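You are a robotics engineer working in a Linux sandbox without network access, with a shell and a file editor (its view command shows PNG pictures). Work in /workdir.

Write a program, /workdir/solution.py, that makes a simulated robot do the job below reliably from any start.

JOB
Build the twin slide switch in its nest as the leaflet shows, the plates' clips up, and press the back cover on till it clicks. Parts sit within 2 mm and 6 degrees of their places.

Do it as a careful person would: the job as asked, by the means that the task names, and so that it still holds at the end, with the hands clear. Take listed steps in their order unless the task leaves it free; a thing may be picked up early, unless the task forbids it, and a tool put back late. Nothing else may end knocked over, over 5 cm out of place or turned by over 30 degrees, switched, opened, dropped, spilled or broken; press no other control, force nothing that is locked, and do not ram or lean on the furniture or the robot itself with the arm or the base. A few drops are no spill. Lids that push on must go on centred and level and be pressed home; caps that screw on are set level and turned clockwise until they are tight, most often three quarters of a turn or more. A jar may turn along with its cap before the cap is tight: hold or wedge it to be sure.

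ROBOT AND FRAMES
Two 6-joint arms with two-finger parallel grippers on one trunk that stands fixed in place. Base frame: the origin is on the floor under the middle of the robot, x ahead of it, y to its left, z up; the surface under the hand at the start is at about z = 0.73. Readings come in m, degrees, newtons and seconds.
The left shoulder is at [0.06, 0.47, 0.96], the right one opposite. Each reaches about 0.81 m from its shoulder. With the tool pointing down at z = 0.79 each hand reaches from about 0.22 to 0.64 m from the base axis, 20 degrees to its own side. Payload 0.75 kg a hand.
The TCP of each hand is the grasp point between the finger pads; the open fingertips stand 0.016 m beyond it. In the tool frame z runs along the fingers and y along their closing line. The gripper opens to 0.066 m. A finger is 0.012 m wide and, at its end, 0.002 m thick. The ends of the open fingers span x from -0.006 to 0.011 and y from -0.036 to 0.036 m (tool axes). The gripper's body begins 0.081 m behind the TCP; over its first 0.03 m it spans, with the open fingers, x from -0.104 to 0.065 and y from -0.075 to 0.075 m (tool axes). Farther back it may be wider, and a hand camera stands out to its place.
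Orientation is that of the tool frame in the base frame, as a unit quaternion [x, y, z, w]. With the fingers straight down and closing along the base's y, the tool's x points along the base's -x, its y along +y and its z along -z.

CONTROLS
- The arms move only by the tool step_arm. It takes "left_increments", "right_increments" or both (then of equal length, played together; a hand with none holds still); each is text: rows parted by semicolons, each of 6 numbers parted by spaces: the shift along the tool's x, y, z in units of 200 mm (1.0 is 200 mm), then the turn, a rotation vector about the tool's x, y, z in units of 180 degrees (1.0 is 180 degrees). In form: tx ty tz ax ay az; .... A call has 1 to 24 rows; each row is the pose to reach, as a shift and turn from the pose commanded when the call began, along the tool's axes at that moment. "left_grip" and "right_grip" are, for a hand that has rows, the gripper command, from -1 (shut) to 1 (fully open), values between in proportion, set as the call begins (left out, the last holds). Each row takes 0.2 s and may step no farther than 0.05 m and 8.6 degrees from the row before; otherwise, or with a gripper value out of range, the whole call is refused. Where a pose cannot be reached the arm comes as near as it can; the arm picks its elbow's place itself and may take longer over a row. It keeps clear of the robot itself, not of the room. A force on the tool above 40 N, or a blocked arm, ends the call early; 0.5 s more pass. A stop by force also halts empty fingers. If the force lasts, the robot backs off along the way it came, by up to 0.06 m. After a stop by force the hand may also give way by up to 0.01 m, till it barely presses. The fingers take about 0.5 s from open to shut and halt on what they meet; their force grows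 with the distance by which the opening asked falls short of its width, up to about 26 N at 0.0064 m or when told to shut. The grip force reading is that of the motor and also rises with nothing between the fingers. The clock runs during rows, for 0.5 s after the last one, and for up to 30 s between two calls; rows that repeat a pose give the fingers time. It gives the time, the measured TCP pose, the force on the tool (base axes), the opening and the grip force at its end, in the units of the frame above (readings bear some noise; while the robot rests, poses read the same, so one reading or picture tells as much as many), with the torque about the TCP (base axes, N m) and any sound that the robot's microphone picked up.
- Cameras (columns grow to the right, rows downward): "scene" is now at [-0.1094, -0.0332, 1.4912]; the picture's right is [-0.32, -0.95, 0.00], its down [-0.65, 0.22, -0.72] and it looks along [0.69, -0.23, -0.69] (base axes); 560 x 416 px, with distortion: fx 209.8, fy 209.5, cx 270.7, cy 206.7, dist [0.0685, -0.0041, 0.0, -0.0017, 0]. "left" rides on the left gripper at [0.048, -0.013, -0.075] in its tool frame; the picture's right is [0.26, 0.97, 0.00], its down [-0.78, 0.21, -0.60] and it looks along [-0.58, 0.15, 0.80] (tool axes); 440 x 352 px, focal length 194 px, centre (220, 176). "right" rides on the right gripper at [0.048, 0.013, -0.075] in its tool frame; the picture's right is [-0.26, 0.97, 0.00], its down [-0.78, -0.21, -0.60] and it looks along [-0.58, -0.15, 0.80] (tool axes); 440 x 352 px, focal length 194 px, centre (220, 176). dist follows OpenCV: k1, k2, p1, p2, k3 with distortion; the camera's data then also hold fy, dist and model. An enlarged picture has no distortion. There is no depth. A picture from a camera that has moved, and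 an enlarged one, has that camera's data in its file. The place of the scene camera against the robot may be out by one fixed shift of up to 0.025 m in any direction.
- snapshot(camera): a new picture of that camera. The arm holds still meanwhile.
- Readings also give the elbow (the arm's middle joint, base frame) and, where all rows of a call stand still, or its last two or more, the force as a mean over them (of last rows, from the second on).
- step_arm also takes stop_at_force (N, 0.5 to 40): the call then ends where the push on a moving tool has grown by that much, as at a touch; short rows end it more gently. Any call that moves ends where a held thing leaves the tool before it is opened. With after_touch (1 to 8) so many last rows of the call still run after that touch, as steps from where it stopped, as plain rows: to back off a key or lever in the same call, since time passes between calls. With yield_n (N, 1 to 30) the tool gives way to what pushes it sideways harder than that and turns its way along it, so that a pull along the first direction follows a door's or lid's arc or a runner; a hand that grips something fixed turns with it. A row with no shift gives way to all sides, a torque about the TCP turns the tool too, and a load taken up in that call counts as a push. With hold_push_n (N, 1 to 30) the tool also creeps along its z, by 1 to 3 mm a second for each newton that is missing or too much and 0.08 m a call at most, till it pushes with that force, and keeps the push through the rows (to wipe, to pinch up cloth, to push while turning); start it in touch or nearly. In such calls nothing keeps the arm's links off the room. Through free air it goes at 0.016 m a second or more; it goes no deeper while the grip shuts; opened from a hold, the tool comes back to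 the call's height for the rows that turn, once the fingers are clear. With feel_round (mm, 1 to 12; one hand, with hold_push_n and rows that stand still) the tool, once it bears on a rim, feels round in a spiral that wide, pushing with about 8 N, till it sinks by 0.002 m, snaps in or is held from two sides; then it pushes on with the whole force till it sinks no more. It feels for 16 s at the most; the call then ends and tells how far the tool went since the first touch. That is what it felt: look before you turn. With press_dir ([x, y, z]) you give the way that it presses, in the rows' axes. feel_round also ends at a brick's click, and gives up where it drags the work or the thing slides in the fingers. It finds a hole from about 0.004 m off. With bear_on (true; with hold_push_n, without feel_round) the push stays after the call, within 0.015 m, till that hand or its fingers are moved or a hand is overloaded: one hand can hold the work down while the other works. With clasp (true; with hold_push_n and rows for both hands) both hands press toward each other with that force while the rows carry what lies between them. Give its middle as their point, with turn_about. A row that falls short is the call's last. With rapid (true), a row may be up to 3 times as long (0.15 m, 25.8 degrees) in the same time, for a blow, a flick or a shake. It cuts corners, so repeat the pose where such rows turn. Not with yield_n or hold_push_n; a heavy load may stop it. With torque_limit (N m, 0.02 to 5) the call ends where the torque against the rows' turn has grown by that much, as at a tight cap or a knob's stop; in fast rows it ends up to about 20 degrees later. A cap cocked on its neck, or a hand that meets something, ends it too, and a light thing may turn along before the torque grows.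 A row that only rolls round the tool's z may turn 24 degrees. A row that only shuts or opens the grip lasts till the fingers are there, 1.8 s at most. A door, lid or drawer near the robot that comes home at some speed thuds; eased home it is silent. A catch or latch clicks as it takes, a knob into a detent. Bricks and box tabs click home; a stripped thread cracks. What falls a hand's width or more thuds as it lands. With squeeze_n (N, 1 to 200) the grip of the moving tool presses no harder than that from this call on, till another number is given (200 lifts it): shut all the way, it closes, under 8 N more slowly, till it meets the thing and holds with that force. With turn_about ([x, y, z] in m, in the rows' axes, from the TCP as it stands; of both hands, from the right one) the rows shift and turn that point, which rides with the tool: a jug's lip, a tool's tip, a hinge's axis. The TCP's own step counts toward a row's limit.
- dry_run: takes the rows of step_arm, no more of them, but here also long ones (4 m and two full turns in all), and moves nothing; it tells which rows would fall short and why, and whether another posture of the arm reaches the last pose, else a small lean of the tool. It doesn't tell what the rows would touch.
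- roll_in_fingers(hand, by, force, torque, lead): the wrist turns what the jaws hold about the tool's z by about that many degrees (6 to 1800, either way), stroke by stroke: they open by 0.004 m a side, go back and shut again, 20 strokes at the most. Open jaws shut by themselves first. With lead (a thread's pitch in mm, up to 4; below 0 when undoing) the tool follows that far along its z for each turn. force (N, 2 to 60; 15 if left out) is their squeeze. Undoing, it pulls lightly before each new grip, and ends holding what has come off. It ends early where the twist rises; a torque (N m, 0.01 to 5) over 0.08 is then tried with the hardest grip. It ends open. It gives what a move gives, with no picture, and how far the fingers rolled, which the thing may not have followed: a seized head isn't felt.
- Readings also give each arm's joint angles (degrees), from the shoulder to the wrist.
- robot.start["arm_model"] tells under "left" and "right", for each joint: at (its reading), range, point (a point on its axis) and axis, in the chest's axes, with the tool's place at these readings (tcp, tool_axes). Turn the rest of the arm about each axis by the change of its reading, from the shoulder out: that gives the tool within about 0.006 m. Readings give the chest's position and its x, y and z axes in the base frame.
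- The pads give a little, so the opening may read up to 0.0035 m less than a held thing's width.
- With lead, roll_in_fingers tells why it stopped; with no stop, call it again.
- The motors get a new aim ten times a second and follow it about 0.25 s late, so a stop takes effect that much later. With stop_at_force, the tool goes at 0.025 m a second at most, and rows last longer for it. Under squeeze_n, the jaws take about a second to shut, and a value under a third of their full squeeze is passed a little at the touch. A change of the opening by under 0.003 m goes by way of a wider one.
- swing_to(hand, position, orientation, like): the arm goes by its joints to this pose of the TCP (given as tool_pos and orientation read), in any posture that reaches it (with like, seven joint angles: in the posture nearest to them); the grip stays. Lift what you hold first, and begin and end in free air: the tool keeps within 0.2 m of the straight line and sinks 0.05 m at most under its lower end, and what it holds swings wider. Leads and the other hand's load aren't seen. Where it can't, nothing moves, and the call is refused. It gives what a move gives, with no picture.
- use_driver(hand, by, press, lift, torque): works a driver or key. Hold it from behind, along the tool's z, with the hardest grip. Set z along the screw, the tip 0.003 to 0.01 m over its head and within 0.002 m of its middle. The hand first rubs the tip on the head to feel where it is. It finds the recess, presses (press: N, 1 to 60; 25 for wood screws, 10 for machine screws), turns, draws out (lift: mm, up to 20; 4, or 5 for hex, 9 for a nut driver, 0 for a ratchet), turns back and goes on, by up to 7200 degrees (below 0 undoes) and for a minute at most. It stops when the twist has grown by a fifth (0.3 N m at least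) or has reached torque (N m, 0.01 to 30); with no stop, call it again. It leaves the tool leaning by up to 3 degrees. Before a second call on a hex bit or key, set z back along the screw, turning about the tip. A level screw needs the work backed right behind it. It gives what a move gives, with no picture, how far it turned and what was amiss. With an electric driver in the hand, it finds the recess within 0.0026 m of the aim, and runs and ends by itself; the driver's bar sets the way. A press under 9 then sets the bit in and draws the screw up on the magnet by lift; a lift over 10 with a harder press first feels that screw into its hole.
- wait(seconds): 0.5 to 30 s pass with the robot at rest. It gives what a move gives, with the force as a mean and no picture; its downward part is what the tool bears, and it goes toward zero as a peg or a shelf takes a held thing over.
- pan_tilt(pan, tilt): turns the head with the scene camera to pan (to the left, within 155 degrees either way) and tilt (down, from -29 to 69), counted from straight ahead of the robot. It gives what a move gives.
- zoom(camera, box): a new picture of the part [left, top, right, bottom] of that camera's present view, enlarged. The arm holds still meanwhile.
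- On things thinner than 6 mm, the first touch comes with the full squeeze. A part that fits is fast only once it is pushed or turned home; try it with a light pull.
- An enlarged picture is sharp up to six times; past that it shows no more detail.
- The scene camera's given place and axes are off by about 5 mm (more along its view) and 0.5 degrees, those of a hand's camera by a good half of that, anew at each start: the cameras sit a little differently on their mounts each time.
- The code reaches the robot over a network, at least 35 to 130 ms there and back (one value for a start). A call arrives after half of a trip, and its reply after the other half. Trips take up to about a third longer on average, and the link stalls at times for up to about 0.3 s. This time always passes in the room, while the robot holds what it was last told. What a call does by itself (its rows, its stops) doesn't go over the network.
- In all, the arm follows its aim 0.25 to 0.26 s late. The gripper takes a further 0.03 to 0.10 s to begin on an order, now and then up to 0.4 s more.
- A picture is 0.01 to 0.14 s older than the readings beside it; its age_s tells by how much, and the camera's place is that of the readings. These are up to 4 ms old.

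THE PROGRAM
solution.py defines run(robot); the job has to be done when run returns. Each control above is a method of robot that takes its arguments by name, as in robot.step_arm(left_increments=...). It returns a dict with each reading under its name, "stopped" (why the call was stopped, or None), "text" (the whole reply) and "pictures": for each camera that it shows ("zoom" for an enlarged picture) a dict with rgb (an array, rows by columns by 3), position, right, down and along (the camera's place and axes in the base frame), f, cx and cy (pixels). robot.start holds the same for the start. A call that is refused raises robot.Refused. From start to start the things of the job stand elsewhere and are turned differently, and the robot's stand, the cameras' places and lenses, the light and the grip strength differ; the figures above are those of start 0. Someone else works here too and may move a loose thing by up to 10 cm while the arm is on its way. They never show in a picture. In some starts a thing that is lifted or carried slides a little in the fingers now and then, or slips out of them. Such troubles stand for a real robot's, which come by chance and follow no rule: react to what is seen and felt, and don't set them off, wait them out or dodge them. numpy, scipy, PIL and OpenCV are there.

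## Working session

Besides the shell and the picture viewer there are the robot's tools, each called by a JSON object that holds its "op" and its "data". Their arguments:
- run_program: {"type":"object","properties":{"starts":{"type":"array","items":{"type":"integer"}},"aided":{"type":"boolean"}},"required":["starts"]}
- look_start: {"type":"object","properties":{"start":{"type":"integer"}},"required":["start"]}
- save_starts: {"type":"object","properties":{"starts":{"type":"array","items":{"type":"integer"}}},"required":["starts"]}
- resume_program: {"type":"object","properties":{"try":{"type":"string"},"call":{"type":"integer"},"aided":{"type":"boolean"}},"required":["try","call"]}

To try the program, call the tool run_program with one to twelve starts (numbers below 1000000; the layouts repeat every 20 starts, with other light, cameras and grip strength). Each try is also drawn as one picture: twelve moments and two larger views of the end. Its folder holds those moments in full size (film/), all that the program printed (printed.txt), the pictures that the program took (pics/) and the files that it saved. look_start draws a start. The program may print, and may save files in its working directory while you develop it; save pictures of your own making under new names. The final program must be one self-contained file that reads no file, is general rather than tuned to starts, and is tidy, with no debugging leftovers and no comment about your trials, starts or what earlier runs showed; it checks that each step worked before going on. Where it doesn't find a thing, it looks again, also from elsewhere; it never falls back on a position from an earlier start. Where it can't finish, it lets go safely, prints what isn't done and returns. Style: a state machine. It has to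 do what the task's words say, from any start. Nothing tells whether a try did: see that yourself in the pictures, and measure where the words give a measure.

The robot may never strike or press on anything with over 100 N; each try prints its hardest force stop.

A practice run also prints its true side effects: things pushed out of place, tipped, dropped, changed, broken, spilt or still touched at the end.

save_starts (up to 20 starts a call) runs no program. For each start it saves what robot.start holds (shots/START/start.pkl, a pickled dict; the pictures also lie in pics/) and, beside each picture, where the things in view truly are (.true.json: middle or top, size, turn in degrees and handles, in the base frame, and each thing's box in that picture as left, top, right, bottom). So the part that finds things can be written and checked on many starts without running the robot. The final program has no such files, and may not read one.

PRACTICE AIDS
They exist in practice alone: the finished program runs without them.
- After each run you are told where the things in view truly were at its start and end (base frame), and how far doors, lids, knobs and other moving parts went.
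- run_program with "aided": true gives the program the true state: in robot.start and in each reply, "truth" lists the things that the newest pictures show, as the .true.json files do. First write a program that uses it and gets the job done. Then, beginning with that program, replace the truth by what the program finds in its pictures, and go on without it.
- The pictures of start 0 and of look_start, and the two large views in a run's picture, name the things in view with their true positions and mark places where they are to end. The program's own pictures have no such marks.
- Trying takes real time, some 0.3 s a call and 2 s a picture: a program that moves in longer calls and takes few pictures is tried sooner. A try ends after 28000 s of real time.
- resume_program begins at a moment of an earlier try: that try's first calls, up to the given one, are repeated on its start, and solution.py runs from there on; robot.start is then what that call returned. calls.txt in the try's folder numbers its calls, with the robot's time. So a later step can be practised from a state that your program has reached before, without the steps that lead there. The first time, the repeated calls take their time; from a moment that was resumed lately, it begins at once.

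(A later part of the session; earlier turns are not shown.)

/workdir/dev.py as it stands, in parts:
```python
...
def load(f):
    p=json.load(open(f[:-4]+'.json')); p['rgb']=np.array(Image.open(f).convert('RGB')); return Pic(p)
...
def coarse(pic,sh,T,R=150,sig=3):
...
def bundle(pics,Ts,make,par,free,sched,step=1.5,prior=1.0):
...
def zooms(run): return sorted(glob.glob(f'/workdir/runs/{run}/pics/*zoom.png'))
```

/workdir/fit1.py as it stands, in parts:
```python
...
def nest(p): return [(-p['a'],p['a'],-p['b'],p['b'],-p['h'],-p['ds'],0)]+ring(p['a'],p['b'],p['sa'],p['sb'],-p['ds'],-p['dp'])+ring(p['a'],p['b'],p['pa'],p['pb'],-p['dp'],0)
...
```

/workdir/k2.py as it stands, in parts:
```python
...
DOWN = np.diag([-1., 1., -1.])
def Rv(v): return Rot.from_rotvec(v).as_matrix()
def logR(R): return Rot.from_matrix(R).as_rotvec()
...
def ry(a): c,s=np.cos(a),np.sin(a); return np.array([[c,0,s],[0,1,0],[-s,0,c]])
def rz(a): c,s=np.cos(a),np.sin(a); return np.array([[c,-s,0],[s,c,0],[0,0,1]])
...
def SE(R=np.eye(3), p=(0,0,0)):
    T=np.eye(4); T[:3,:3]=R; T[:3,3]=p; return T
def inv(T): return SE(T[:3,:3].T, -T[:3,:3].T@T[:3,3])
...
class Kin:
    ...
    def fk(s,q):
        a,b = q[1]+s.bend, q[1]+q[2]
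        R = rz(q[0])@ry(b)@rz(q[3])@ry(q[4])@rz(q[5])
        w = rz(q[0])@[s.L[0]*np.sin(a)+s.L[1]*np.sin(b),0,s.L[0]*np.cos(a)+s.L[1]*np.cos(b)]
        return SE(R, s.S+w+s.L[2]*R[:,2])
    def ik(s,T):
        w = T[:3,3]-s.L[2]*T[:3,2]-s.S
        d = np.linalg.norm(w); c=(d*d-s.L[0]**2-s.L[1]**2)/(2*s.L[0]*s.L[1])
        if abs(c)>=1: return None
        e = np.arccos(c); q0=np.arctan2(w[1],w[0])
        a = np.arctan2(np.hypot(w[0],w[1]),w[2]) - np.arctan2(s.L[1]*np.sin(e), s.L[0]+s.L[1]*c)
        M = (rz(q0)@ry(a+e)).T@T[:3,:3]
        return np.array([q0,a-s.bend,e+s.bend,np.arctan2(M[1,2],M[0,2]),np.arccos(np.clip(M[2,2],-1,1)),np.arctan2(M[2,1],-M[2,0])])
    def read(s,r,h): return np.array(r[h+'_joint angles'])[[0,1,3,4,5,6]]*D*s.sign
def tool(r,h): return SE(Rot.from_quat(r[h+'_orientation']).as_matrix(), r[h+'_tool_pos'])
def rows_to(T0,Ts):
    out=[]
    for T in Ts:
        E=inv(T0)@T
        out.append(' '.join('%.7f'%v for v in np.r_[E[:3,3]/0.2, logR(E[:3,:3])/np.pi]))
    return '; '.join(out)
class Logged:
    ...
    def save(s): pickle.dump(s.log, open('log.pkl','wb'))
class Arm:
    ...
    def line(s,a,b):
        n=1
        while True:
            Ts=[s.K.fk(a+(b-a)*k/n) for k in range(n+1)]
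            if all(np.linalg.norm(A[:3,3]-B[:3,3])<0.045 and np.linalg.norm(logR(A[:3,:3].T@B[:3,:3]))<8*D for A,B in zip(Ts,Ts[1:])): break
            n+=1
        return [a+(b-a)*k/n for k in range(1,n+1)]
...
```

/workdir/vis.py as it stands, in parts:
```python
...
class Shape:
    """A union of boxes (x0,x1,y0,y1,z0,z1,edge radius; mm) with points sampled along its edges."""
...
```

View /tmp/m.png

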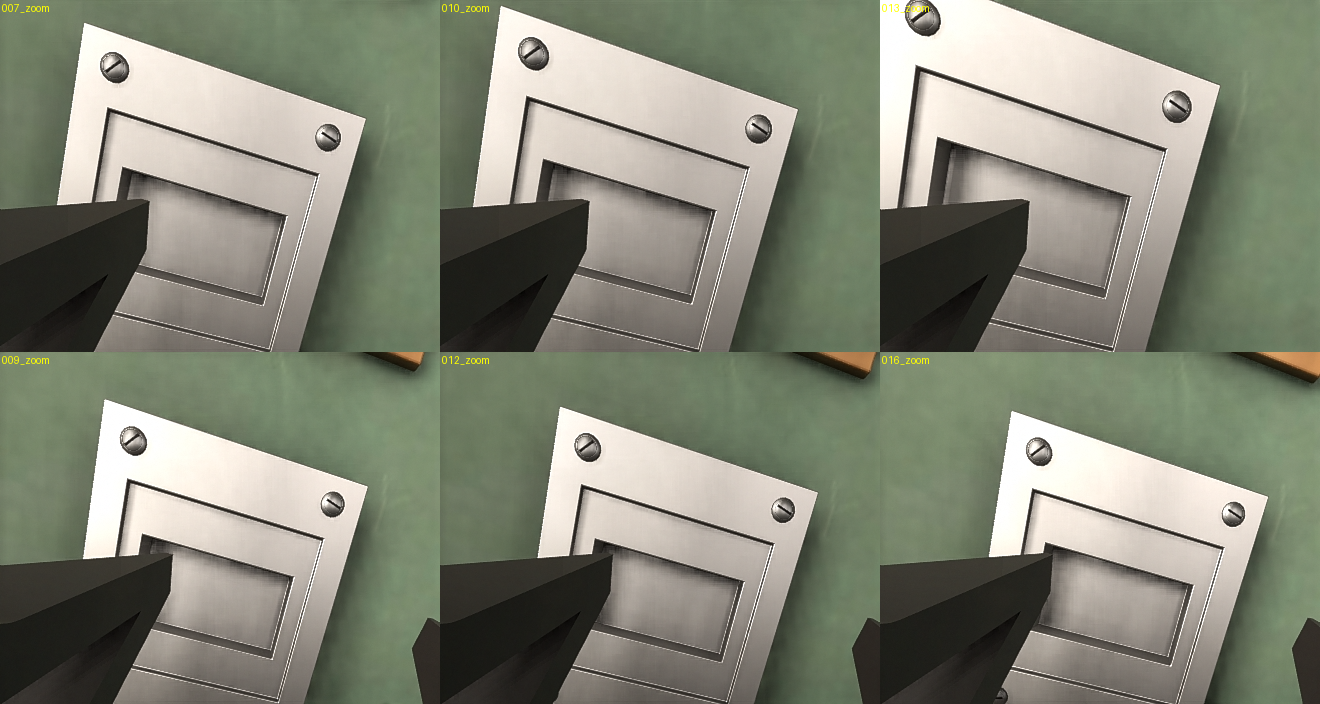

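```bash
cd /workdir; export OMP_NUM_THREADS=1 OPENBLAS_NUM_THREADS=1; cat > an5.py <<'E'
exec(open('/workdir/fit1.py').read().split("if __name__")[0])
par=dict(a=49.3,b=41.6,h=18.6,ds=15.2,dp=2.87,sa=15.05,sb=25.7,pa=29.8,pb=31.95)
sh=Shape(nest(par))
import io,contextlib
for run in ('007_start0','008_start0'):
    L=pickle.load(open(f'runs/{run}/log.pkl','rb')); st=pickle.load(open('shots/0/start.pkl','rb')); K=Kin(st,'left')
    cam=inv(tool(st,'left'))@Pic(st['pictures']['left']).T
    rs=[];last=None
    for n,kw,r in L:
        if 'left_tool_pos' in r: last=r
        if n=='zoom': rs.append(last)
    W=SE(rz(-90*D),[.49,.02,.7486]); Wl=None
    for f,r in zip(zooms(run),rs):
        p=load(f)
        T=coarse(p,sh,inv(p.T)@W,R=100) if Wl is None else inv(p.T)@Wl
        with contextlib.redirect_stdout(io.StringIO()): _,Ts=bundle([p],[T],nest,par,[],[(14,0)]*3+[(8,0)]*3+[(4,0)]*3+[(2,0)]*3)
        Wl=p.T@Ts[0]
        Tt=W@inv(Ts[0])@inv(cam); Tr=p.T@inv(cam)
        qt=K.ik(Tt); qr=K.ik(Tr)
        print((Tr[:3,3]-W[:3,3])*1000,(Tt[:3,3]-Tr[:3,3])*1000,logR(Tt[:3,:3]@Tr[:3,:3].T)/D,qr/D,(qt-qr)/D if qt is not None else None)
E
python3 an5.py
```

```text
[-23.58   3.9   52.  ] [-1.73 -2.97  0.83] [-0.13 -0.58  2.08] [ -42.48   52.63   58.44  -19.2    56.44 -123.21] [-0.63 -0.73  1.31  0.75 -1.88 -2.59]
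[-19.82   3.57  52.91] [-1.75 -2.97  0.72] [-0.13 -0.63  2.07] [ -42.24   53.08   57.42  -19.2    56.8  -123.23] [-0.64 -0.77  1.41  0.78 -1.98 -2.57]
[-16.06   3.37  52.11] [-2.07 -3.14  0.91] [-0.01 -0.82  2.06] [ -41.96   53.88   56.01  -19.23   57.47 -123.22] [-0.75 -0.9   1.6   1.04 -2.15 -2.7 ]
[-16.73   4.29  50.78] [-1.9  -3.32  0.84] [-0.06 -0.75  2.06] [ -41.96   53.84   56.32  -19.19   57.37 -123.22] [-0.72 -0.81  1.46  0.94 -2.06 -2.67]
[-21.73   7.01  42.08] [-1.66 -3.23  1.11] [-0.05 -0.71  2.05] [ -42.14   53.8    58.05  -19.21   56.36 -123.26] [-0.68 -0.75  1.28  0.9  -1.9  -2.68]
[-26.39   8.24  36.42] [-1.91 -3.22  1.05] [-0.03 -0.83  2.04] [ -42.36   53.77   59.17  -19.3    55.84 -123.23] [-0.73 -0.82  1.43  0.96 -2.06 -2.71]
[-31.6    9.01  31.39] [-1.8  -3.38  1.08] [-0.02 -0.82  2.05] [ -42.67   53.57   60.57  -19.38   55.03 -123.2 ] [-0.74 -0.75  1.28  0.97 -1.97 -2.77]
[-30.79   7.79  33.51] [-1.85 -3.07  0.98] [-0.11 -0.72  2.06] [ -42.7    53.56   60.18  -19.37   55.24 -123.24] [-0.67 -0.79  1.4   0.79 -2.01 -2.61]
[-26.12   5.02  41.13] [-1.55 -2.65  1.18] [-0.29 -0.48  2.05] [ -42.54   53.6    58.63  -19.34   56.1  -123.32] [-0.52 -0.79  1.4   0.45 -1.88 -2.32]
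[-25.25   8.54  39.21] [-1.87 -3.3   0.9 ] [ 0.06 -0.94  2.03] [ -42.23   53.52   59.16  -19.43   55.96 -122.94] [-0.78 -0.82  1.44  1.14 -2.12 -2.8 ]
[-26.28  13.42  33.82] [-1.51 -3.02  1.01] [-0.17 -0.66  2.05] [ -41.91   53.47   60.3   -19.65   55.5  -122.4 ] [-0.61 -0.76  1.34  0.65 -1.97 -2.48]
[-25.16  12.51  35.53] [-1.66 -2.94  0.9 ] [-0.16 -0.65  2.06] [ -41.9    53.46   60.02  -19.66   55.55 -122.58] [-0.62 -0.78  1.41  0.66 -2.01 -2.5 ]
[-23.46   8.04  41.29] [-2.04 -3.08  0.7 ] [ 0.07 -0.91  2.05] [ -42.12   53.46   58.92  -19.53   55.94 -123.09] [-0.78 -0.85  1.53  1.13 -2.16 -2.8 ]
[-21.56   2.12  48.72] [-1.71 -2.88  1.25] [-0.18 -0.47  2.07] [ -42.44   53.54   57.35  -19.28   56.57 -123.76] [-0.58 -0.76  1.29  0.63 -1.77 -2.51]
[-21.23  -2.99  51.99] [-1.41 -3.14  1.28] [-0.08 -0.17  2.08] [ -42.81   53.92   55.98  -19.05   57.09 -124.33] [-0.54 -0.46  0.66  0.63 -1.16 -2.66]
[-21.36  -2.93  51.69] [-1.41 -3.2   1.19] [-0.11 -0.25  2.08] [ -42.81   53.93   56.01  -19.04   57.07 -124.21] [-0.55 -0.5   0.78  0.64 -1.32 -2.63]
[-23.48   2.86  43.92] [-1.57 -3.07  1.17] [-0.22 -0.41  2.07] [ -42.54   53.93   57.43  -19.15   56.63 -123.62] [-0.56 -0.67  1.16  0.54 -1.69 -2.48]
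[-23.7    4.73  42.23] [-1.6  -3.13  1.33] [-0.22 -0.51  2.06] [ -42.43   53.92   57.77  -19.14   56.58 -123.61] [-0.58 -0.74  1.24  0.58 -1.79 -2.48]
[-24.86   5.61  42.3 ] [-1.71 -3.05  1.07] [-0.24 -0.54  2.07] [ -42.41   53.9    57.73  -19.14   57.08 -123.69] [-0.58 -0.78  1.38  0.54 -1.92 -2.43]
[-24.72   5.57  42.79] [-1.71 -3.04  1.  ] [-0.25 -0.53  2.07] [ -42.41   53.86   57.72  -19.14   57.1  -123.7 ] [-0.58 -0.77  1.38  0.53 -1.92 -2.42]
[-23.85   5.05  42.5 ] [-1.52 -3.07  1.03] [-0.25 -0.47  2.04] [ -42.41   53.77   58.01  -19.2    56.44 -123.51] [-0.56 -0.69  1.22  0.52 -1.78 -2.41]
[-23.5    4.93  42.45] [-1.59 -3.11  1.16] [-0.23 -0.51  2.07] [ -42.39   53.79   58.01  -19.26   56.34 -123.35] [-0.58 -0.72  1.26  0.57 -1.83 -2.47]
[-22.27   3.8   42.66] [-1.57 -2.96  1.21] [-0.18 -0.42  2.06] [ -42.39   53.81   58.02  -19.37   55.83 -123.21] [-0.56 -0.68  1.14  0.59 -1.66 -2.51]
[-22.32   3.92  42.37] [-1.67 -2.91  1.19] [-0.19 -0.46  2.06] [ -42.38   53.83   58.03  -19.38   55.83 -123.21] [-0.58 -0.73  1.25  0.61 -1.76 -2.5 ]
[-23.34   4.59  42.28] [-1.46 -2.99  1.04] [-0.21 -0.47  2.04] [ -42.39   53.76   58.14  -19.37   56.07 -123.23] [-0.56 -0.68  1.19  0.57 -1.75 -2.45]
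[-22.76   4.66  43.08] [-1.73 -2.95  1.13] [-0.18 -0.45  2.06] [ -42.33   53.78   57.95  -19.38   56.26 -123.22] [-0.58 -0.72  1.26  0.59 -1.76 -2.49]
[-26.4    5.25  82.4 ] [-2.03 -3.12  0.52] [-0.08 -0.95  2.09] [ -42.48   50.44   56.42  -18.39   61.86 -125.64] [-0.74 -0.98  1.79  0.99 -2.38 -2.59]
[-29.47   5.63  76.31] [-1.62 -3.    0.9 ] [-0.18 -0.84  2.08] [ -42.52   50.9    56.72  -18.86   61.89 -125.63] [-0.65 -0.94  1.68  0.77 -2.27 -2.43]
[-36.38   6.08  65.76] [-1.14 -2.29  0.34] [-0.62 -0.65  2.12] [ -42.85   51.81   56.91  -19.07   62.46 -126.47] [-0.39 -1.03  2.08  0.05 -2.61 -1.83]
[-35.13   5.51  65.33] [-1.25 -2.67  0.84] [-0.52 -0.48  2.12] [ -42.86   51.82   57.01  -19.02   61.92 -126.16] [-0.42 -0.88  1.65  0.1  -2.17 -2.02]
[-32.6    6.94  65.69] [-1.19 -2.77  0.62] [-0.36 -0.59  2.1 ] [ -42.65   51.78   57.    -18.82   61.75 -125.74] [-0.49 -0.82  1.54  0.36 -2.13 -2.2 ]
[-27.12   6.07  69.72] [-1.7  -2.82  0.51] [-0.19 -0.83  2.09] [ -42.38   51.81   56.23  -18.78   61.55 -125.23] [-0.63 -0.96  1.79  0.72 -2.35 -2.39]
[-22.13   5.31  76.86] [-2.06 -3.06  0.7 ] [-0.06 -0.97  2.08] [ -42.25   51.36   55.75  -18.32   61.31 -125.16] [-0.75 -1.02  1.84  1.03 -2.39 -2.6 ]
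[-16.17   4.31  87.25] [-3.09 -3.72  0.67] [ 0.12 -1.39  2.07] [ -42.04   50.58   55.38  -18.03   60.88 -124.73] [-1.03 -1.23  2.23  1.61 -2.82 -2.96]
[-11.66   3.73  95.11] [-3.22 -3.17  0.45] [-0.05 -1.44  2.12] [ -41.85   50.16   54.77  -17.83   60.92 -124.48] [-0.98 -1.47  2.77  1.48 -3.25 -2.78]
[ -6.1    3.41 105.91] [-3.87 -2.97  0.46] [-0.27 -1.53  2.13] [ -41.61   49.23   54.67  -17.64   60.33 -123.96] [-1.   -1.76  3.4   1.38 -3.77 -2.63]
[ -1.22   2.98 115.47] [-4.38 -2.81  0.93] [-0.27 -1.73  2.15] [ -41.5    48.7    53.94  -17.     60.39 -124.03] [-1.09 -2.04  3.85  1.61 -4.09 -2.73]
[  4.     2.26 126.5 ] [-5.27 -3.22  0.82] [-0.17 -1.86  2.13] [ -41.3    47.84   53.74  -16.86   59.79 -123.53] [-1.25 -2.14  4.05  1.92 -4.24 -2.92]
[  4.63   2.62 127.71] [-5.25 -3.47  0.74] [-0.11 -1.89  2.14] [ -41.3    47.74   53.68  -16.61   59.82 -124.1 ] [-1.29 -2.08  3.94  2.05 -4.19 -3.04]
[  0.56   2.57 124.93] [-4.83 -3.3   0.5 ] [-0.27 -1.79  2.14] [ -41.47   47.68   54.24  -16.89   60.02 -124.24] [-1.18 -2.02  3.91  1.73 -4.22 -2.82]
[ -1.19   1.66 124.53] [-4.96 -3.06  0.33] [-0.32 -1.72  2.12] [ -41.49   47.77   54.16  -17.4    60.31 -124.33] [-1.14 -2.07  4.04  1.56 -4.28 -2.65]
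[ -7.19   2.02 114.79] [-4.19 -2.75  0.4 ] [-0.35 -1.6   2.13] [ -41.77   48.3    54.8   -17.6    60.57 -124.82] [-1.01 -1.92  3.73  1.36 -4.04 -2.54]
[-12.02   2.12 106.81] [-3.73 -3.37  0.38] [-0.08 -1.49  2.12] [ -41.95   48.81   55.26  -17.99   60.77 -125.13] [-1.06 -1.54  2.93  1.56 -3.41 -2.82]
[-19.1    3.27  93.66] [-2.81 -3.83  0.5 ] [ 0.17 -1.3   2.06] [ -42.2    49.74   55.8   -18.32   61.25 -125.51] [-1.02 -1.08  1.94  1.61 -2.6  -2.97]
[-23.11   2.9   87.04] [-2.28 -3.46  0.42] [ 0.06 -0.95  2.06] [ -42.42   50.35   55.83  -18.51   61.58 -125.88] [-0.83 -0.89  1.62  1.2  -2.22 -2.76]
[-28.79   4.49  76.78] [-1.83 -3.08  0.38] [-0.14 -0.86  2.07] [ -42.56   51.05   56.36  -18.84   61.91 -126.07] [-0.68 -0.92  1.72  0.81 -2.32 -2.45]
[-34.04   5.73  66.58] [-1.75 -2.74  0.25] [-0.26 -0.75  2.11] [ -42.73   51.93   56.55  -19.07   62.36 -126.33] [-0.58 -0.96  1.86  0.52 -2.39 -2.26]
[-33.44   6.25  65.93] [-1.32 -2.82  0.69] [-0.36 -0.61  2.12] [ -42.75   51.89   56.72  -18.78   62.09 -126.29] [-0.5  -0.86  1.6   0.37 -2.16 -2.22]
[-31.93   5.4   66.6 ] [-1.68 -2.9   0.46] [-0.22 -0.8   2.09] [ -42.74   51.88   56.64  -18.73   61.71 -126.06] [-0.61 -0.93  1.75  0.65 -2.32 -2.36]
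[-27.11   4.71  70.07] [-1.53 -3.01  0.65] [-0.17 -0.85  2.09] [ -42.64   51.83   56.05  -18.21   61.4  -125.62] [-0.65 -0.89  1.64  0.81 -2.25 -2.48]
[-22.21   5.24  75.57] [-2.27 -3.08  0.63] [-0.08 -0.96  2.08] [ -42.31   51.64   55.39  -18.1    61.6  -125.32] [-0.76 -1.05  1.93  0.99 -2.44 -2.59]
[-16.06   3.92  85.27] [-3.09 -3.32  0.22] [ 0.1  -1.43  2.06] [ -42.14   51.01   54.86  -17.71   61.18 -125.04] [-1.   -1.31  2.47  1.58 -3.   -2.86]
[-10.71   3.92  95.98] [-3.84 -3.33 -0.02] [-0.03 -1.45  2.13] [ -41.87   50.12   54.65  -17.51   60.91 -124.46] [-1.05 -1.51  2.95  1.53 -3.39 -2.85]
[ -5.46   3.07 103.71] [-4.01 -3.45  0.78] [-0.01 -1.63  2.12] [ -41.7    49.69   54.12  -17.2    60.55 -124.34] [-1.13 -1.67  3.11  1.77 -3.51 -2.96]
[ -0.49   2.52 116.19] [-4.5  -2.84  0.29] [-0.34 -1.67  2.12] [ -41.51   48.63   53.99  -16.99   60.11 -123.94] [-1.07 -2.    3.92  1.49 -4.17 -2.62]
[  3.81   2.66 124.33] [-5.03 -3.43  0.77] [-0.08 -1.81  2.15] [ -41.26   47.99   53.85  -16.96   59.71 -123.48] [-1.26 -2.    3.77  1.99 -4.04 -3.03]
[  3.81   2.84 125.17] [-4.98 -3.43  0.65] [-0.13 -1.82  2.13] [ -41.33   47.9    53.81  -16.66   59.8  -124.16] [-1.24 -1.99  3.8   1.95 -4.08 -2.98]
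[  2.21   2.65 124.68] [-4.99 -3.52  0.59] [-0.19 -1.78  2.11] [ -41.35   47.85   54.    -16.95   59.91 -124.18] [-1.22 -1.98  3.78  1.83 -4.09 -2.89]
[ -2.02   1.75 122.46] [-4.26 -3.1   0.6 ] [-0.36 -1.71  2.13] [ -41.53   47.81   54.47  -17.46   60.09 -124.37] [-1.08 -1.96  3.78  1.52 -4.15 -2.63]
[ -9.49   2.84 111.27] [-3.84 -2.9   0.31] [-0.27 -1.6   2.14] [ -41.83   48.44   55.12  -17.68   60.75 -124.97] [-1.01 -1.78  3.46  1.42 -3.86 -2.62]
[-14.08   3.41 101.52] [-3.53 -3.56  0.42] [ 0.04 -1.52  2.11] [ -41.97   49.1    55.63  -18.04   60.82 -125.02] [-1.08 -1.43  2.68  1.67 -3.22 -2.93]
[-18.46   3.02  93.38] [-2.87 -3.91  0.95] [ 0.12 -1.39  2.06] [ -42.2    49.75   55.85  -18.3    60.97 -125.39] [-1.04 -1.18  2.06  1.64 -2.72 -2.97]
```

```bash
cd /workdir; cat > body.py <<'E'
def run(robot):
    robot = Logged(robot)
    out=[]
    try: go(robot,out)
    finally: robot.save(); pickle.dump(out,open('out.pkl','wb'))
def go(robot,out):
    A=[Arm(robot,'left'),Arm(robot,'right')]
    rng=np.random.default_rng(int(robot.start['left_tool_pos'][0]*1e5))
    def play(seqs):
        n=max(map(len,seqs)); seqs=[[s[0]]*(n-len(s))+s for s in seqs]
        for i in range(0,n,24):
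            r=robot.step_arm(**{a.h+'_increments':rows_to(a.K.fk(a.q),[a.K.fk(q) for q in s[i:i+24]]) for a,s in zip(A,seqs)})
            for a,s in zip(A,seqs): a.q=s[i:i+24][-1]
        return r
    def pose(a,sg,y):
        while True:
            ang=rng.uniform(0,2*np.pi)
            T=SE(Rv(np.array([np.cos(ang),np.sin(ang),0])*rng.uniform(0,38)*D)@rz(rng.uniform(-np.pi,np.pi))@DOWN,[rng.uniform(.27,.58),y+rng.uniform(-.03,.03),rng.uniform(.88,.92)])
            q=a.K.ik(T)
            if q is not None and 40*D<q[2]<150*D and q[1]<64*D and 20*D<q[4]<110*D and abs(q[5])<160*D and abs(q[3])<70*D and abs(q[5]-a.q[5])<100*D and sg*(a.K.fk(q)[1,3]-0.2*T[1,2]-y)>-0.04: return q
    for k in range(20):
        yl=0.22+0.26*np.cos(k*0.6); Q=[pose(A[0],1,min(yl,.42)),pose(A[1],-1,max(yl-0.46,-.42))]
        play([a.line(a.q,q) for a,q in zip(A,Q)])
        for wig in (0,1):
            for sg in (1,-1):
                d=np.array([1,3.2,2.5,1.5,1.5,1.5])*D*sg; w=np.array([0,0,0,0,0,-.8*sg*wig])*D
                r=play([[q-d/2,q-d,q-d,q-d/2,q,q+w,q,q+w,q] for q in Q])
                for a,q in zip(A,Q): out.append((a.h,k,wig,sg,q,a.K.ik(tool(r,a.h)),r[a.h+'_contact_force'],r[a.h+'_torque'],r['stopped']))
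E
cat k2.py body.py > solution.py
```

```text
(no output)
```

{"op": "run_program", "data": {"starts": [0,20,1,2]}}

```text
start 0: the program ran to its end; ended at 249 s after 102 calls; force stops 0; side effects: none; picture: runs/013_start0/film.png
truly, at the start (base frame, m): slide switch frame middle [0.368, 0.173, 0.74], turned 2.0 degrees; green slider middle [0.574, 0.241, 0.738], turned -120.0 degrees; red slider middle [0.54, 0.102, 0.742], turned 35.0 degrees; staked switch plate middle [0.484, -0.096, 0.742], turned -77.0 degrees; terminal block middle [0.473, 0.142, 0.739], turned -177.0 degrees; staked switch plate middle [0.519, -0.105, 0.746], turned -90.0 degrees; terminal block middle [0.592, -0.293, 0.739], turned 67.0 degrees; back cover middle [0.3, -0.075, 0.742], turned -18.0 degrees; nest insert middle [0.465, -0.395, 0.737], turned -94.0 degrees; leaflet middle [0.73, -0.033, 0.863], turned -95.0 degrees; guide pillar middle [0.65, -0.34, 0.78], turned -90.0 degrees
truly, at the end (base frame, m): slide switch frame middle [0.368, 0.173, 0.74], turned 2.0 degrees; green slider middle [0.574, 0.241, 0.738], turned -120.0 degrees; red slider middle [0.54, 0.102, 0.742], turned 35.0 degrees; staked switch plate middle [0.484, -0.096, 0.742], turned -77.0 degrees; terminal block middle [0.473, 0.142, 0.739], turned -177.0 degrees; staked switch plate middle [0.519, -0.105, 0.746], turned -90.0 degrees; terminal block middle [0.592, -0.293, 0.739], turned 67.0 degrees; back cover middle [0.3, -0.075, 0.742], turned -18.0 degrees; leaflet middle [0.73, -0.033, 0.863], turned -95.0 degrees; guide pillar middle [0.65, -0.34, 0.78], turned -90.0 degrees; nest insert middle [0.465, -0.395, 0.737], turned -94.0 degrees; guide pillar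 middle [0.65, -0.38, 0.78], turned -90.0 degrees

start 20: the program ran to its end; ended at 256 s after 102 calls; force stops 0; side effects: none; picture: runs/013_start20/film.png
truly, at the start (base frame, m): slide switch frame middle [0.368, 0.173, 0.74], turned 2.0 degrees; green slider middle [0.574, 0.242, 0.738], turned -120.0 degrees; red slider middle [0.54, 0.102, 0.742], turned 35.0 degrees; staked switch plate middle [0.484, -0.096, 0.742], turned -77.0 degrees; terminal block middle [0.473, 0.142, 0.739], turned -177.0 degrees; staked switch plate middle [0.519, -0.105, 0.746], turned -90.0 degrees; terminal block middle [0.592, -0.293, 0.739], turned 67.0 degrees; back cover middle [0.3, -0.075, 0.742], turned -18.0 degrees; nest insert middle [0.465, -0.395, 0.737], turned -94.0 degrees; leaflet middle [0.73, -0.033, 0.863], turned -95.0 degrees; guide pillar middle [0.65, -0.34, 0.78], turned -90.0 degrees
truly, at the end (base frame, m): slide switch frame middle [0.368, 0.173, 0.74], turned 2.0 degrees; green slider middle [0.574, 0.242, 0.738], turned -120.0 degrees; red slider middle [0.54, 0.102, 0.742], turned 35.0 degrees; staked switch plate middle [0.484, -0.096, 0.742], turned -77.0 degrees; terminal block middle [0.473, 0.142, 0.739], turned -177.0 degrees; staked switch plate middle [0.519, -0.105, 0.746], turned -90.0 degrees; back cover middle [0.3, -0.075, 0.742], turned -18.0 degrees; nest insert middle [0.465, -0.395, 0.737], turned -94.0 degrees; leaflet middle [0.73, -0.033, 0.863], turned -95.0 degrees

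start 1: the program ran to its end; ended at 254 s after 102 calls; force stops 0; side effects: none; picture: runs/013_start1/film.png
truly, at the start (base frame, m): slide switch frame middle [0.346, 0.13, 0.74], turned 150.0 degrees; green slider middle [0.552, 0.124, 0.742], turned 116.0 degrees; red slider middle [0.563, 0.062, 0.742], turned 144.0 degrees; staked switch plate middle [0.471, -0.005, 0.746], turned -90.0 degrees; terminal block middle [0.407, -0.139, 0.739], turned 132.0 degrees; staked switch plate middle [0.509, -0.01, 0.743], turned -91.0 degrees; terminal block middle [0.401, 0.051, 0.739], turned -10.0 degrees; back cover middle [0.527, -0.148, 0.742], turned -122.0 degrees; leaflet middle [0.711, 0.147, 0.863], turned -96.0 degrees; nest insert middle [0.465, -0.295, 0.737], turned -94.0 degrees; guide pillar middle [0.65, -0.24, 0.78], turned -90.0 degrees; guide pillar middle [0.65, -0.28, 0.78], turned -90.0 degrees
truly, at the end (base frame, m): slide switch frame middle [0.346, 0.13, 0.74], turned 150.0 degrees; green slider middle [0.552, 0.124, 0.742], turned 116.0 degrees; red slider middle [0.563, 0.062, 0.742], turned 144.0 degrees; staked switch plate middle [0.471, -0.005, 0.746], turned -90.0 degrees; terminal block middle [0.407, -0.139, 0.739], turned 132.0 degrees; staked switch plate middle [0.509, -0.01, 0.743], turned -91.0 degrees; terminal block middle [0.401, 0.051, 0.739], turned -10.0 degrees; back cover middle [0.527, -0.148, 0.742], turned -122.0 degrees; nest insert middle [0.465, -0.295, 0.737], turned -94.0 degrees; leaflet middle [0.711, 0.147, 0.863], turned -96.0 degrees

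start 2: the program ran to its end; ended at 252 s after 103 calls; force stops 0; side effects: none; picture: runs/013_start2/film.png
truly, at the start (base frame, m): slide switch frame middle [0.31, -0.069, 0.74], turned 56.0 degrees; green slider middle [0.596, 0.107, 0.742], turned -168.0 degrees; red slider middle [0.436, 0.152, 0.742], turned -10.0 degrees; staked switch plate middle [0.483, -0.118, 0.742], turned -101.0 degrees; terminal block middle [0.414, 0.083, 0.739], turned 94.0 degrees; staked switch plate middle [0.518, -0.118, 0.746], turned -92.0 degrees; terminal block middle [0.594, -0.1, 0.739], turned -172.0 degrees; back cover middle [0.546, -0.371, 0.742], turned 16.0 degrees; nest insert middle [0.465, -0.395, 0.737], turned -94.0 degrees
truly, at the end (base frame, m): slide switch frame middle [0.31, -0.069, 0.74], turned 56.0 degrees; green slider middle [0.596, 0.107, 0.742], turned -168.0 degrees; red slider middle [0.436, 0.152, 0.742], turned -10.0 degrees; staked switch plate middle [0.483, -0.118, 0.742], turned -101.0 degrees; terminal block middle [0.414, 0.083, 0.739], turned 94.0 degrees; staked switch plate middle [0.518, -0.118, 0.746], turned -92.0 degrees; terminal block middle [0.594, -0.1, 0.739], turned -172.0 degrees; back cover middle [0.546, -0.371, 0.742], turned 16.0 degrees; nest insert middle [0.465, -0.395, 0.737], turned -94.0 degrees
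```

```bash
cd /workdir; export OMP_NUM_THREADS=1 OPENBLAS_NUM_THREADS=1; cat > an6.py <<'E'
exec(open('/workdir/dev.py').read())
st=pickle.load(open('shots/0/start.pkl','rb'))
def feats(K,q):
    a,b=q[1]+K.bend,q[1]+q[2]
    T=K.fk(q); R0=rz(q[0]); z=R0.T@T[:3,2]; x=R0.T@T[:3,0]
    ax3=ry(b)[:,2]; ax4=(ry(b)@rz(q[3]))[:,1]
    g=lambda ax,v: np.cross(v,[0,0,-1])@ax
    return np.sin(a),np.sin(b),z[0],x[0],g(ax3,z),g(ax3,x),g(ax4,z),g(ax4,x),g(z,x)
for s in (0,20,1,2):
    O=pickle.load(open(f'runs/013_start{s}/out.pkl','rb'))
    for h in ('left','right'):
        K=Kin(st,h)
        for wig in (0,1):
            up=np.array([o[4]-o[5] for o in O if o[0]==h and o[2]==wig and o[3]==1])/D; dn=np.array([o[4]-o[5] for o in O if o[0]==h and o[2]==wig and o[3]==-1])/D
            Q=np.array([o[4] for o in O if o[0]==h and o[2]==wig and o[3]==1])
            F=np.array([feats(K,q) for q in Q]); one=np.ones((len(Q),1))
            cols=[[],[0,1,2],[1,2],[4],[6],[]]
            res=[]
            for Y in (up,dn):
                res.append([np.std(Y[:,j]-np.c_[one,F[:,c]]@np.linalg.lstsq(np.c_[one,F[:,c]],Y[:,j],rcond=None)[0]) for j,c in enumerate(cols)])
            print(s,h[0],wig,'sag',((up+dn)/2).mean(0),'fric',((up-dn)/2).mean(0),'res',np.mean(res,0))
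O=pickle.load(open(f'runs/013_start0/out.pkl','rb'));h='left';K=Kin(st,h)
for k in range(20):
    o={(x[2],x[3]):x for x in O if x[0]==h and x[1]==k}; q=o[1,1][4]; u=(q-o[1,1][5])/D; d=(q-o[1,-1][5])/D
    print(np.round(q/D),np.array(feats(K,q))[[0,1,2,4,6]],(u+d)/2,(u-d)/2)
E
python3 an6.py
```

```text
0 l 0 sag [ 0.02 -1.25 -0.33 -0.02 -0.07  0.04] fric [0.12 1.01 0.34 0.19 0.24 0.04] res [0.12 0.12 0.24 0.15 0.18 0.22]
0 l 1 sag [-0.01 -1.26 -0.37  0.02 -0.02 -0.03] fric [0.12 0.89 0.32 0.06 0.07 0.29] res [0.08 0.12 0.21 0.13 0.13 0.18]
0 r 0 sag [ 0.03 -1.29 -0.35  0.01 -0.06  0.05] fric [0.08 1.14 0.31 0.08 0.24 0.11] res [0.11 0.19 0.3  0.18 0.19 0.22]
0 r 1 sag [ 0.02 -1.31 -0.33  0.   -0.03 -0.04] fric [0.05 1.02 0.35 0.02 0.06 0.21] res [0.06 0.16 0.25 0.19 0.19 0.2 ]
20 l 0 sag [ 0.02 -1.19 -0.5  -0.03  0.05 -0.01] fric [0.15 1.02 0.27 0.12 0.24 0.2 ] res [0.12 0.18 0.33 0.15 0.22 0.2 ]
20 l 1 sag [ 0.02 -1.28 -0.34 -0.02  0.02  0.03] fric [0.08 0.95 0.2  0.06 0.13 0.27] res [0.09 0.16 0.25 0.14 0.18 0.24]
20 r 0 sag [ 0.04 -1.19 -0.37  0.01 -0.01  0.03] fric [0.12 1.07 0.41 0.08 0.21 0.16] res [0.15 0.15 0.28 0.19 0.25 0.26]
20 r 1 sag [ 0.03 -1.24 -0.32  0.03 -0.04 -0.02] fric [0.06 1.04 0.25 0.07 0.14 0.13] res [0.11 0.12 0.22 0.14 0.15 0.28]
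1 l 0 sag [ 0.01 -1.26 -0.28 -0.02 -0.06  0.  ] fric [0.09 0.97 0.32 0.13 0.26 0.08] res [0.07 0.1  0.17 0.16 0.15 0.16]
1 l 1 sag [-0.01 -1.27 -0.31  0.02 -0.03 -0.03] fric [ 0.1   0.9   0.26 -0.01  0.11  0.26] res [0.06 0.07 0.13 0.13 0.12 0.18]
1 r 0 sag [ 0.01 -1.31 -0.39  0.03  0.02 -0.01] fric [0.12 1.2  0.19 0.13 0.28 0.13] res [0.09 0.14 0.27 0.16 0.17 0.2 ]
1 r 1 sag [-0.02 -1.36 -0.37  0.04  0.05 -0.01] fric [0.11 1.08 0.23 0.07 0.12 0.19] res [0.07 0.12 0.22 0.14 0.14 0.26]
2 l 0 sag [ 0.04 -1.25 -0.39 -0.01  0.   -0.01] fric [0.15 1.1  0.36 0.1  0.13 0.13] res [0.18 0.31 0.44 0.15 0.26 0.26]
2 l 1 sag [ 0.   -1.38 -0.24  0.01 -0.03  0.01] fric [0.12 1.08 0.18 0.06 0.1  0.22] res [0.09 0.15 0.29 0.12 0.19 0.24]
2 r 0 sag [ 0.03 -1.33 -0.35  0.01  0.06  0.03] fric [0.14 1.12 0.31 0.08 0.12 0.15] res [0.17 0.27 0.44 0.16 0.32 0.24]
2 r 1 sag [ 0.03 -1.32 -0.28  0.02 -0.03  0.02] fric [0.07 1.03 0.24 0.06 0.04 0.24] res [0.12 0.14 0.26 0.12 0.19 0.2 ]
[  -4.    2.  118.   -1.   51. -105.] [0.23 0.87 0.15 0.01 0.15] [-0.05 -0.71 -0.33  0.01 -0.02 -0.09] [0.16 0.71 0.43 0.01 0.03 0.45]
[ -6.  37.  68.   7.  79. -53.] [ 0.74  0.97 -0.06 -0.12 -0.07] [-0.02 -1.47 -0.52  0.1  -0.08 -0.08] [ 0.11  0.81  0.5  -0.01 -0.06  0.42]
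[-12.  22.  91. -13.  52.  -3.] [0.55 0.92 0.25 0.16 0.23] [-0.03 -1.35 -0.26  0.09 -0.11 -0.11] [0.05 1.05 0.22 0.09 0.08 0.27]
[-48.  14. 106.  -3.  54.  86.] [0.42 0.87 0.11 0.03 0.11] [-0.06 -1.17 -0.26 -0.17 -0.17  0.06] [0.06 0.88 0.34 0.15 0.06 0.03]
[-62.  28.  78.  -1.  75. 144.] [ 0.63  0.96 -0.02  0.02 -0.02] [-0.07 -1.29 -0.31  0.14  0.   -0.06] [0.17 1.03 0.41 0.19 0.17 0.44]
[-73.  41.  62.  35.  68. 133.] [ 0.79  0.97  0.2  -0.51  0.1 ] [ 0.09 -1.52 -0.36  0.16  0.06  0.09] [0.06 1.08 0.31 0.15 0.11 0.39]
[-59.  39.  61.  -5.  81.  59.] [ 0.77  0.98 -0.03  0.09 -0.03] [ 0.   -1.5  -0.78 -0.06  0.1   0.01] [ 0.13  1.11  0.04 -0.01  0.13  0.15]
[-47.  29.  81. -10.  57.  93.] [0.65 0.94 0.22 0.14 0.21] [ 0.1  -1.4  -0.34 -0.24 -0.15  0.22] [ 0.11  0.81  0.5  -0.02 -0.07  0.32]
[-33.  24.  88.   0.  79.  21.] [ 0.58  0.93 -0.19 -0.01 -0.19] [ 0.09 -1.31 -0.36 -0.06 -0.07  0.13] [0.06 0.87 0.3  0.01 0.05 0.19]
[ -6.  12. 112. -34.  38.  32.] [0.39 0.82 0.36 0.28 0.19] [-0.05 -1.1  -0.4  -0.07 -0.07 -0.03] [0.14 0.78 0.35 0.01 0.26 0.19]
[  4.  26.  89. -18.  65.   2.] [ 0.61  0.91  0.02  0.26 -0.02] [-0.08 -1.27 -0.46  0.08  0.12 -0.06] [0.11 0.93 0.34 0.12 0.05 0.23]
[-10.  -6. 128.   5.  70. -95.] [ 0.09  0.85 -0.2  -0.08 -0.2 ] [ 0.1  -0.81 -0.18  0.06  0.03  0.26] [0.1  0.46 0.43 0.22 0.15 0.22]
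[  -7.   19.   97.   -2.   43. -149.] [0.5  0.9  0.35 0.02 0.35] [ 0.14 -1.31 -0.27  0.01  0.02 -0.05] [ 0.13  0.82  0.25 -0.03  0.11  0.41]
[-53. -10. 147.  59.  22. -99.] [ 0.03  0.68  0.49 -0.22  0.05] [-0.01 -0.6  -0.44  0.22  0.01 -0.3 ] [ 0.08  0.62  0.35 -0.01  0.03  0.15]
[-57.  21.  91.  -2.  58. -61.] [0.53 0.93 0.17 0.03 0.17] [-0.05 -1.29 -0.34  0.05 -0.11 -0.15] [0.14 1.05 0.26 0.15 0.21 0.33]
[-43.  49.  49. -16.  61. -12.] [0.87 0.99 0.35 0.23 0.32] [-0.02 -1.73 -0.1  -0.18 -0.28  0.04] [ 0.11  0.96  0.36 -0.1  -0.11  0.41]
[-56.  47.  50. -16.  68. -59.] [0.85 0.99 0.24 0.25 0.22] [-0.07 -1.54 -0.46 -0.17  0.05 -0.09] [ 0.12  1.01  0.24  0.06 -0.13  0.17]
[-58.  46.  54.  18.  89. -58.] [ 0.84  0.98 -0.15 -0.3  -0.16] [-0.04 -1.61 -0.2   0.17  0.11 -0.06] [ 0.1   1.14 -0.2   0.02  0.25  0.34]
[ -43.   26.   86.   21.   57. -137.] [ 0.61  0.93  0.21 -0.28  0.16] [-0.11 -1.25 -0.52  0.23  0.02 -0.17] [0.21 0.81 0.49 0.   0.07 0.39]
[-25.  14. 106.  -3.  76. -56.] [ 0.42  0.87 -0.26  0.04 -0.26] [-0.03 -0.93 -0.48  0.04  0.07 -0.25] [0.19 0.86 0.42 0.14 0.08 0.3 ]
```

```bash
cd /workdir; export OMP_NUM_THREADS=1 OPENBLAS_NUM_THREADS=1; cat > an7.py <<'E'
exec(open('/workdir/dev.py').read())
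st=pickle.load(open('shots/0/start.pkl','rb'))
def jac(K,q):
    T=K.fk(q); J=np.zeros((6,6))
    for j in range(6):
        d=np.zeros(6); d[j]=1e-6; U=K.fk(q+d); J[:,j]=np.r_[U[:3,3]-T[:3,3],logR(U[:3,:3]@T[:3,:3].T)]/1e-6
    return J
O=pickle.load(open(f'runs/013_start0/out.pkl','rb'));h='left';K=Kin(st,h)
for wig in (0,1):
  print()
  for o in O:
    if o[0]==h and o[2]==wig and o[1]<10:
        tau=jac(K,o[5]).T@np.r_[o[6],o[7]]
        print(o[1],'%2d'%o[3],(o[4]-o[5])/D,-tau)
E
python3 an7.py
```

```text
0  1 [ 0.32 -0.04  0.35  0.13 -0.26  0.19] [0.14 1.7  1.99 0.19 0.78 0.03]
0 -1 [-0.02 -1.6  -0.63 -0.15 -0.49 -0.02] [-0.46 -2.33 -1.97 -0.08 -0.53  0.09]
1  1 [ 0.25 -0.36  0.15  0.26  0.01  0.08] [0.55 1.99 1.92 0.24 0.86 0.06]
1 -1 [-0.2  -2.71 -0.23  0.13 -0.4  -0.26] [-0.1  -3.47 -2.37  0.03 -0.38 -0.06]
2  1 [ 0.1  -0.35  0.04 -0.08  0.01 -0.08] [-0.01  1.92  1.72  0.22  0.7   0.03]
2 -1 [-0.25 -2.29 -0.91 -0.06 -0.11 -0.21] [ 0.24 -3.11 -2.61 -0.23 -0.75 -0.03]
3  1 [ 0.16 -0.25  0.17  0.29  0.16 -0.08] [0.38 1.61 1.98 0.33 0.88 0.08]
3 -1 [-0.27 -2.02 -0.54 -0.04 -0.41 -0.31] [-0.01 -2.16 -1.16 -0.15 -0.17 -0.07]
4  1 [-0.04 -0.13 -0.41  0.25  0.29 -0.11] [-0.2   2.32  2.26  0.05  0.82  0.04]
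4 -1 [-0.14 -2.19 -0.94 -0.11 -0.15 -0.05] [-0.24 -2.47 -1.56 -0.23 -0.21 -0.07]
5  1 [ 0.24 -0.46  0.1   0.35  0.12  0.11] [ 0.61  2.35  2.23 -0.28  1.    0.08]
5 -1 [-0.08 -2.56 -0.9   0.05 -0.36  0.07] [ 0.34 -2.17  0.    0.23  0.88 -0.05]
6  1 [ 0.12 -0.25 -0.05  0.15  0.43  0.24] [0.28 2.26 1.84 0.32 0.69 0.05]
6 -1 [-0.03 -2.46 -0.85 -0.39 -0.13  0.04] [-0.09 -3.04 -1.99 -0.28 -0.28 -0.04]
7  1 [ 0.1  -0.48  0.07  0.33  0.18 -0.05] [-0.29  2.02  2.1   0.16  0.84  0.07]
7 -1 [ 0.06 -2.47 -0.51 -0.42 -0.45  0.2 ] [-0.32 -3.18 -2.24 -0.4  -0.48 -0.1 ]
8  1 [ 0.16 -0.29 -0.04  0.23  0.3   0.14] [0.26 1.67 1.32 0.23 0.37 0.  ]
8 -1 [-0.07 -2.45 -0.52 -0.17 -0.22  0.04] [-0.58 -2.36 -1.45 -0.41 -0.11 -0.02]
9  1 [ 0.28 -0.24  0.01  0.24  0.33 -0.25] [-0.    2.11  2.13  0.27  0.6  -0.04]
9 -1 [-0.28 -2.03 -0.46 -0.3  -0.49 -0.32] [-0.06 -3.09 -2.8  -0.58 -0.6  -0.07]

0  1 [ 0.11 -0.01  0.1   0.03  0.02  0.36] [0.68 1.44 1.7  0.34 0.74 0.04]
0 -1 [-0.21 -1.42 -0.76  0.   -0.05 -0.55] [-0.45 -2.01 -1.9  -0.33 -0.44 -0.07]
1  1 [ 0.1  -0.66 -0.02  0.09 -0.14  0.35] [ 0.69  1.82  2.2   0.07  0.81 -0.01]
1 -1 [-0.13 -2.29 -1.02  0.11 -0.02 -0.5 ] [-0.47 -3.34 -2.59  0.08 -0.76 -0.01]
2  1 [ 0.02 -0.3  -0.05  0.18 -0.03  0.17] [ 0.42  2.44  2.46  0.33  0.71 -0.01]
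2 -1 [-0.07 -2.39 -0.48  0.   -0.18 -0.38] [-0.6  -1.53  0.45 -0.08  0.71  0.04]
3  1 [ 0.01 -0.28  0.09 -0.02 -0.11  0.09] [0.23 1.33 0.75 0.09 0.17 0.01]
3 -1 [-0.12 -2.05 -0.6  -0.32 -0.23  0.04] [ 0.08 -2.31 -1.25 -0.06 -0.06 -0.04]
4  1 [ 0.1  -0.26  0.1   0.32  0.17  0.38] [0.49 1.81 1.79 0.38 0.66 0.03]
4 -1 [-0.25 -2.31 -0.72 -0.05 -0.17 -0.51] [-0.29 -2.6  -0.75 -0.29  0.42 -0.09]
5  1 [ 0.15 -0.44 -0.05  0.31  0.18  0.47] [ 0.04  2.14  1.21 -0.21  0.27  0.04]
5 -1 [ 0.02 -2.59 -0.67  0.01 -0.05 -0.3 ] [-0.21 -2.43 -1.12  0.15 -0.08 -0.1 ]
6  1 [ 0.14 -0.4  -0.75 -0.06  0.23  0.16] [ 0.7  -2.16 -5.33  0.04 -3.46  0.01]
6 -1 [-0.13 -2.61 -0.82 -0.05 -0.03 -0.14] [-0.03 -3.1  -2.2  -0.29 -0.39 -0.03]
7  1 [ 0.21 -0.59  0.16 -0.27 -0.21  0.53] [ 0.49  0.91 -0.32  0.16 -0.37  0.01]
7 -1 [-0.   -2.21 -0.84 -0.22 -0.08 -0.1 ] [-0.45 -3.02 -2.58 -0.31 -0.78  0.01]
8  1 [ 0.16 -0.45 -0.06 -0.05 -0.02  0.32] [ 0.24  0.82  0.34  0.2  -0.12 -0.01]
8 -1 [ 0.03 -2.18 -0.66 -0.07 -0.12 -0.05] [-0.15 -2.24 -1.02  0.02  0.15 -0.03]
9  1 [ 0.09 -0.32 -0.05 -0.07  0.18  0.16] [-0.23  1.14  0.49  0.11  0.01  0.04]
9 -1 [-0.19 -1.89 -0.75 -0.08 -0.33 -0.23] [-0.44 -2.32 -1.04 -0.34  0.   -0.02]
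```

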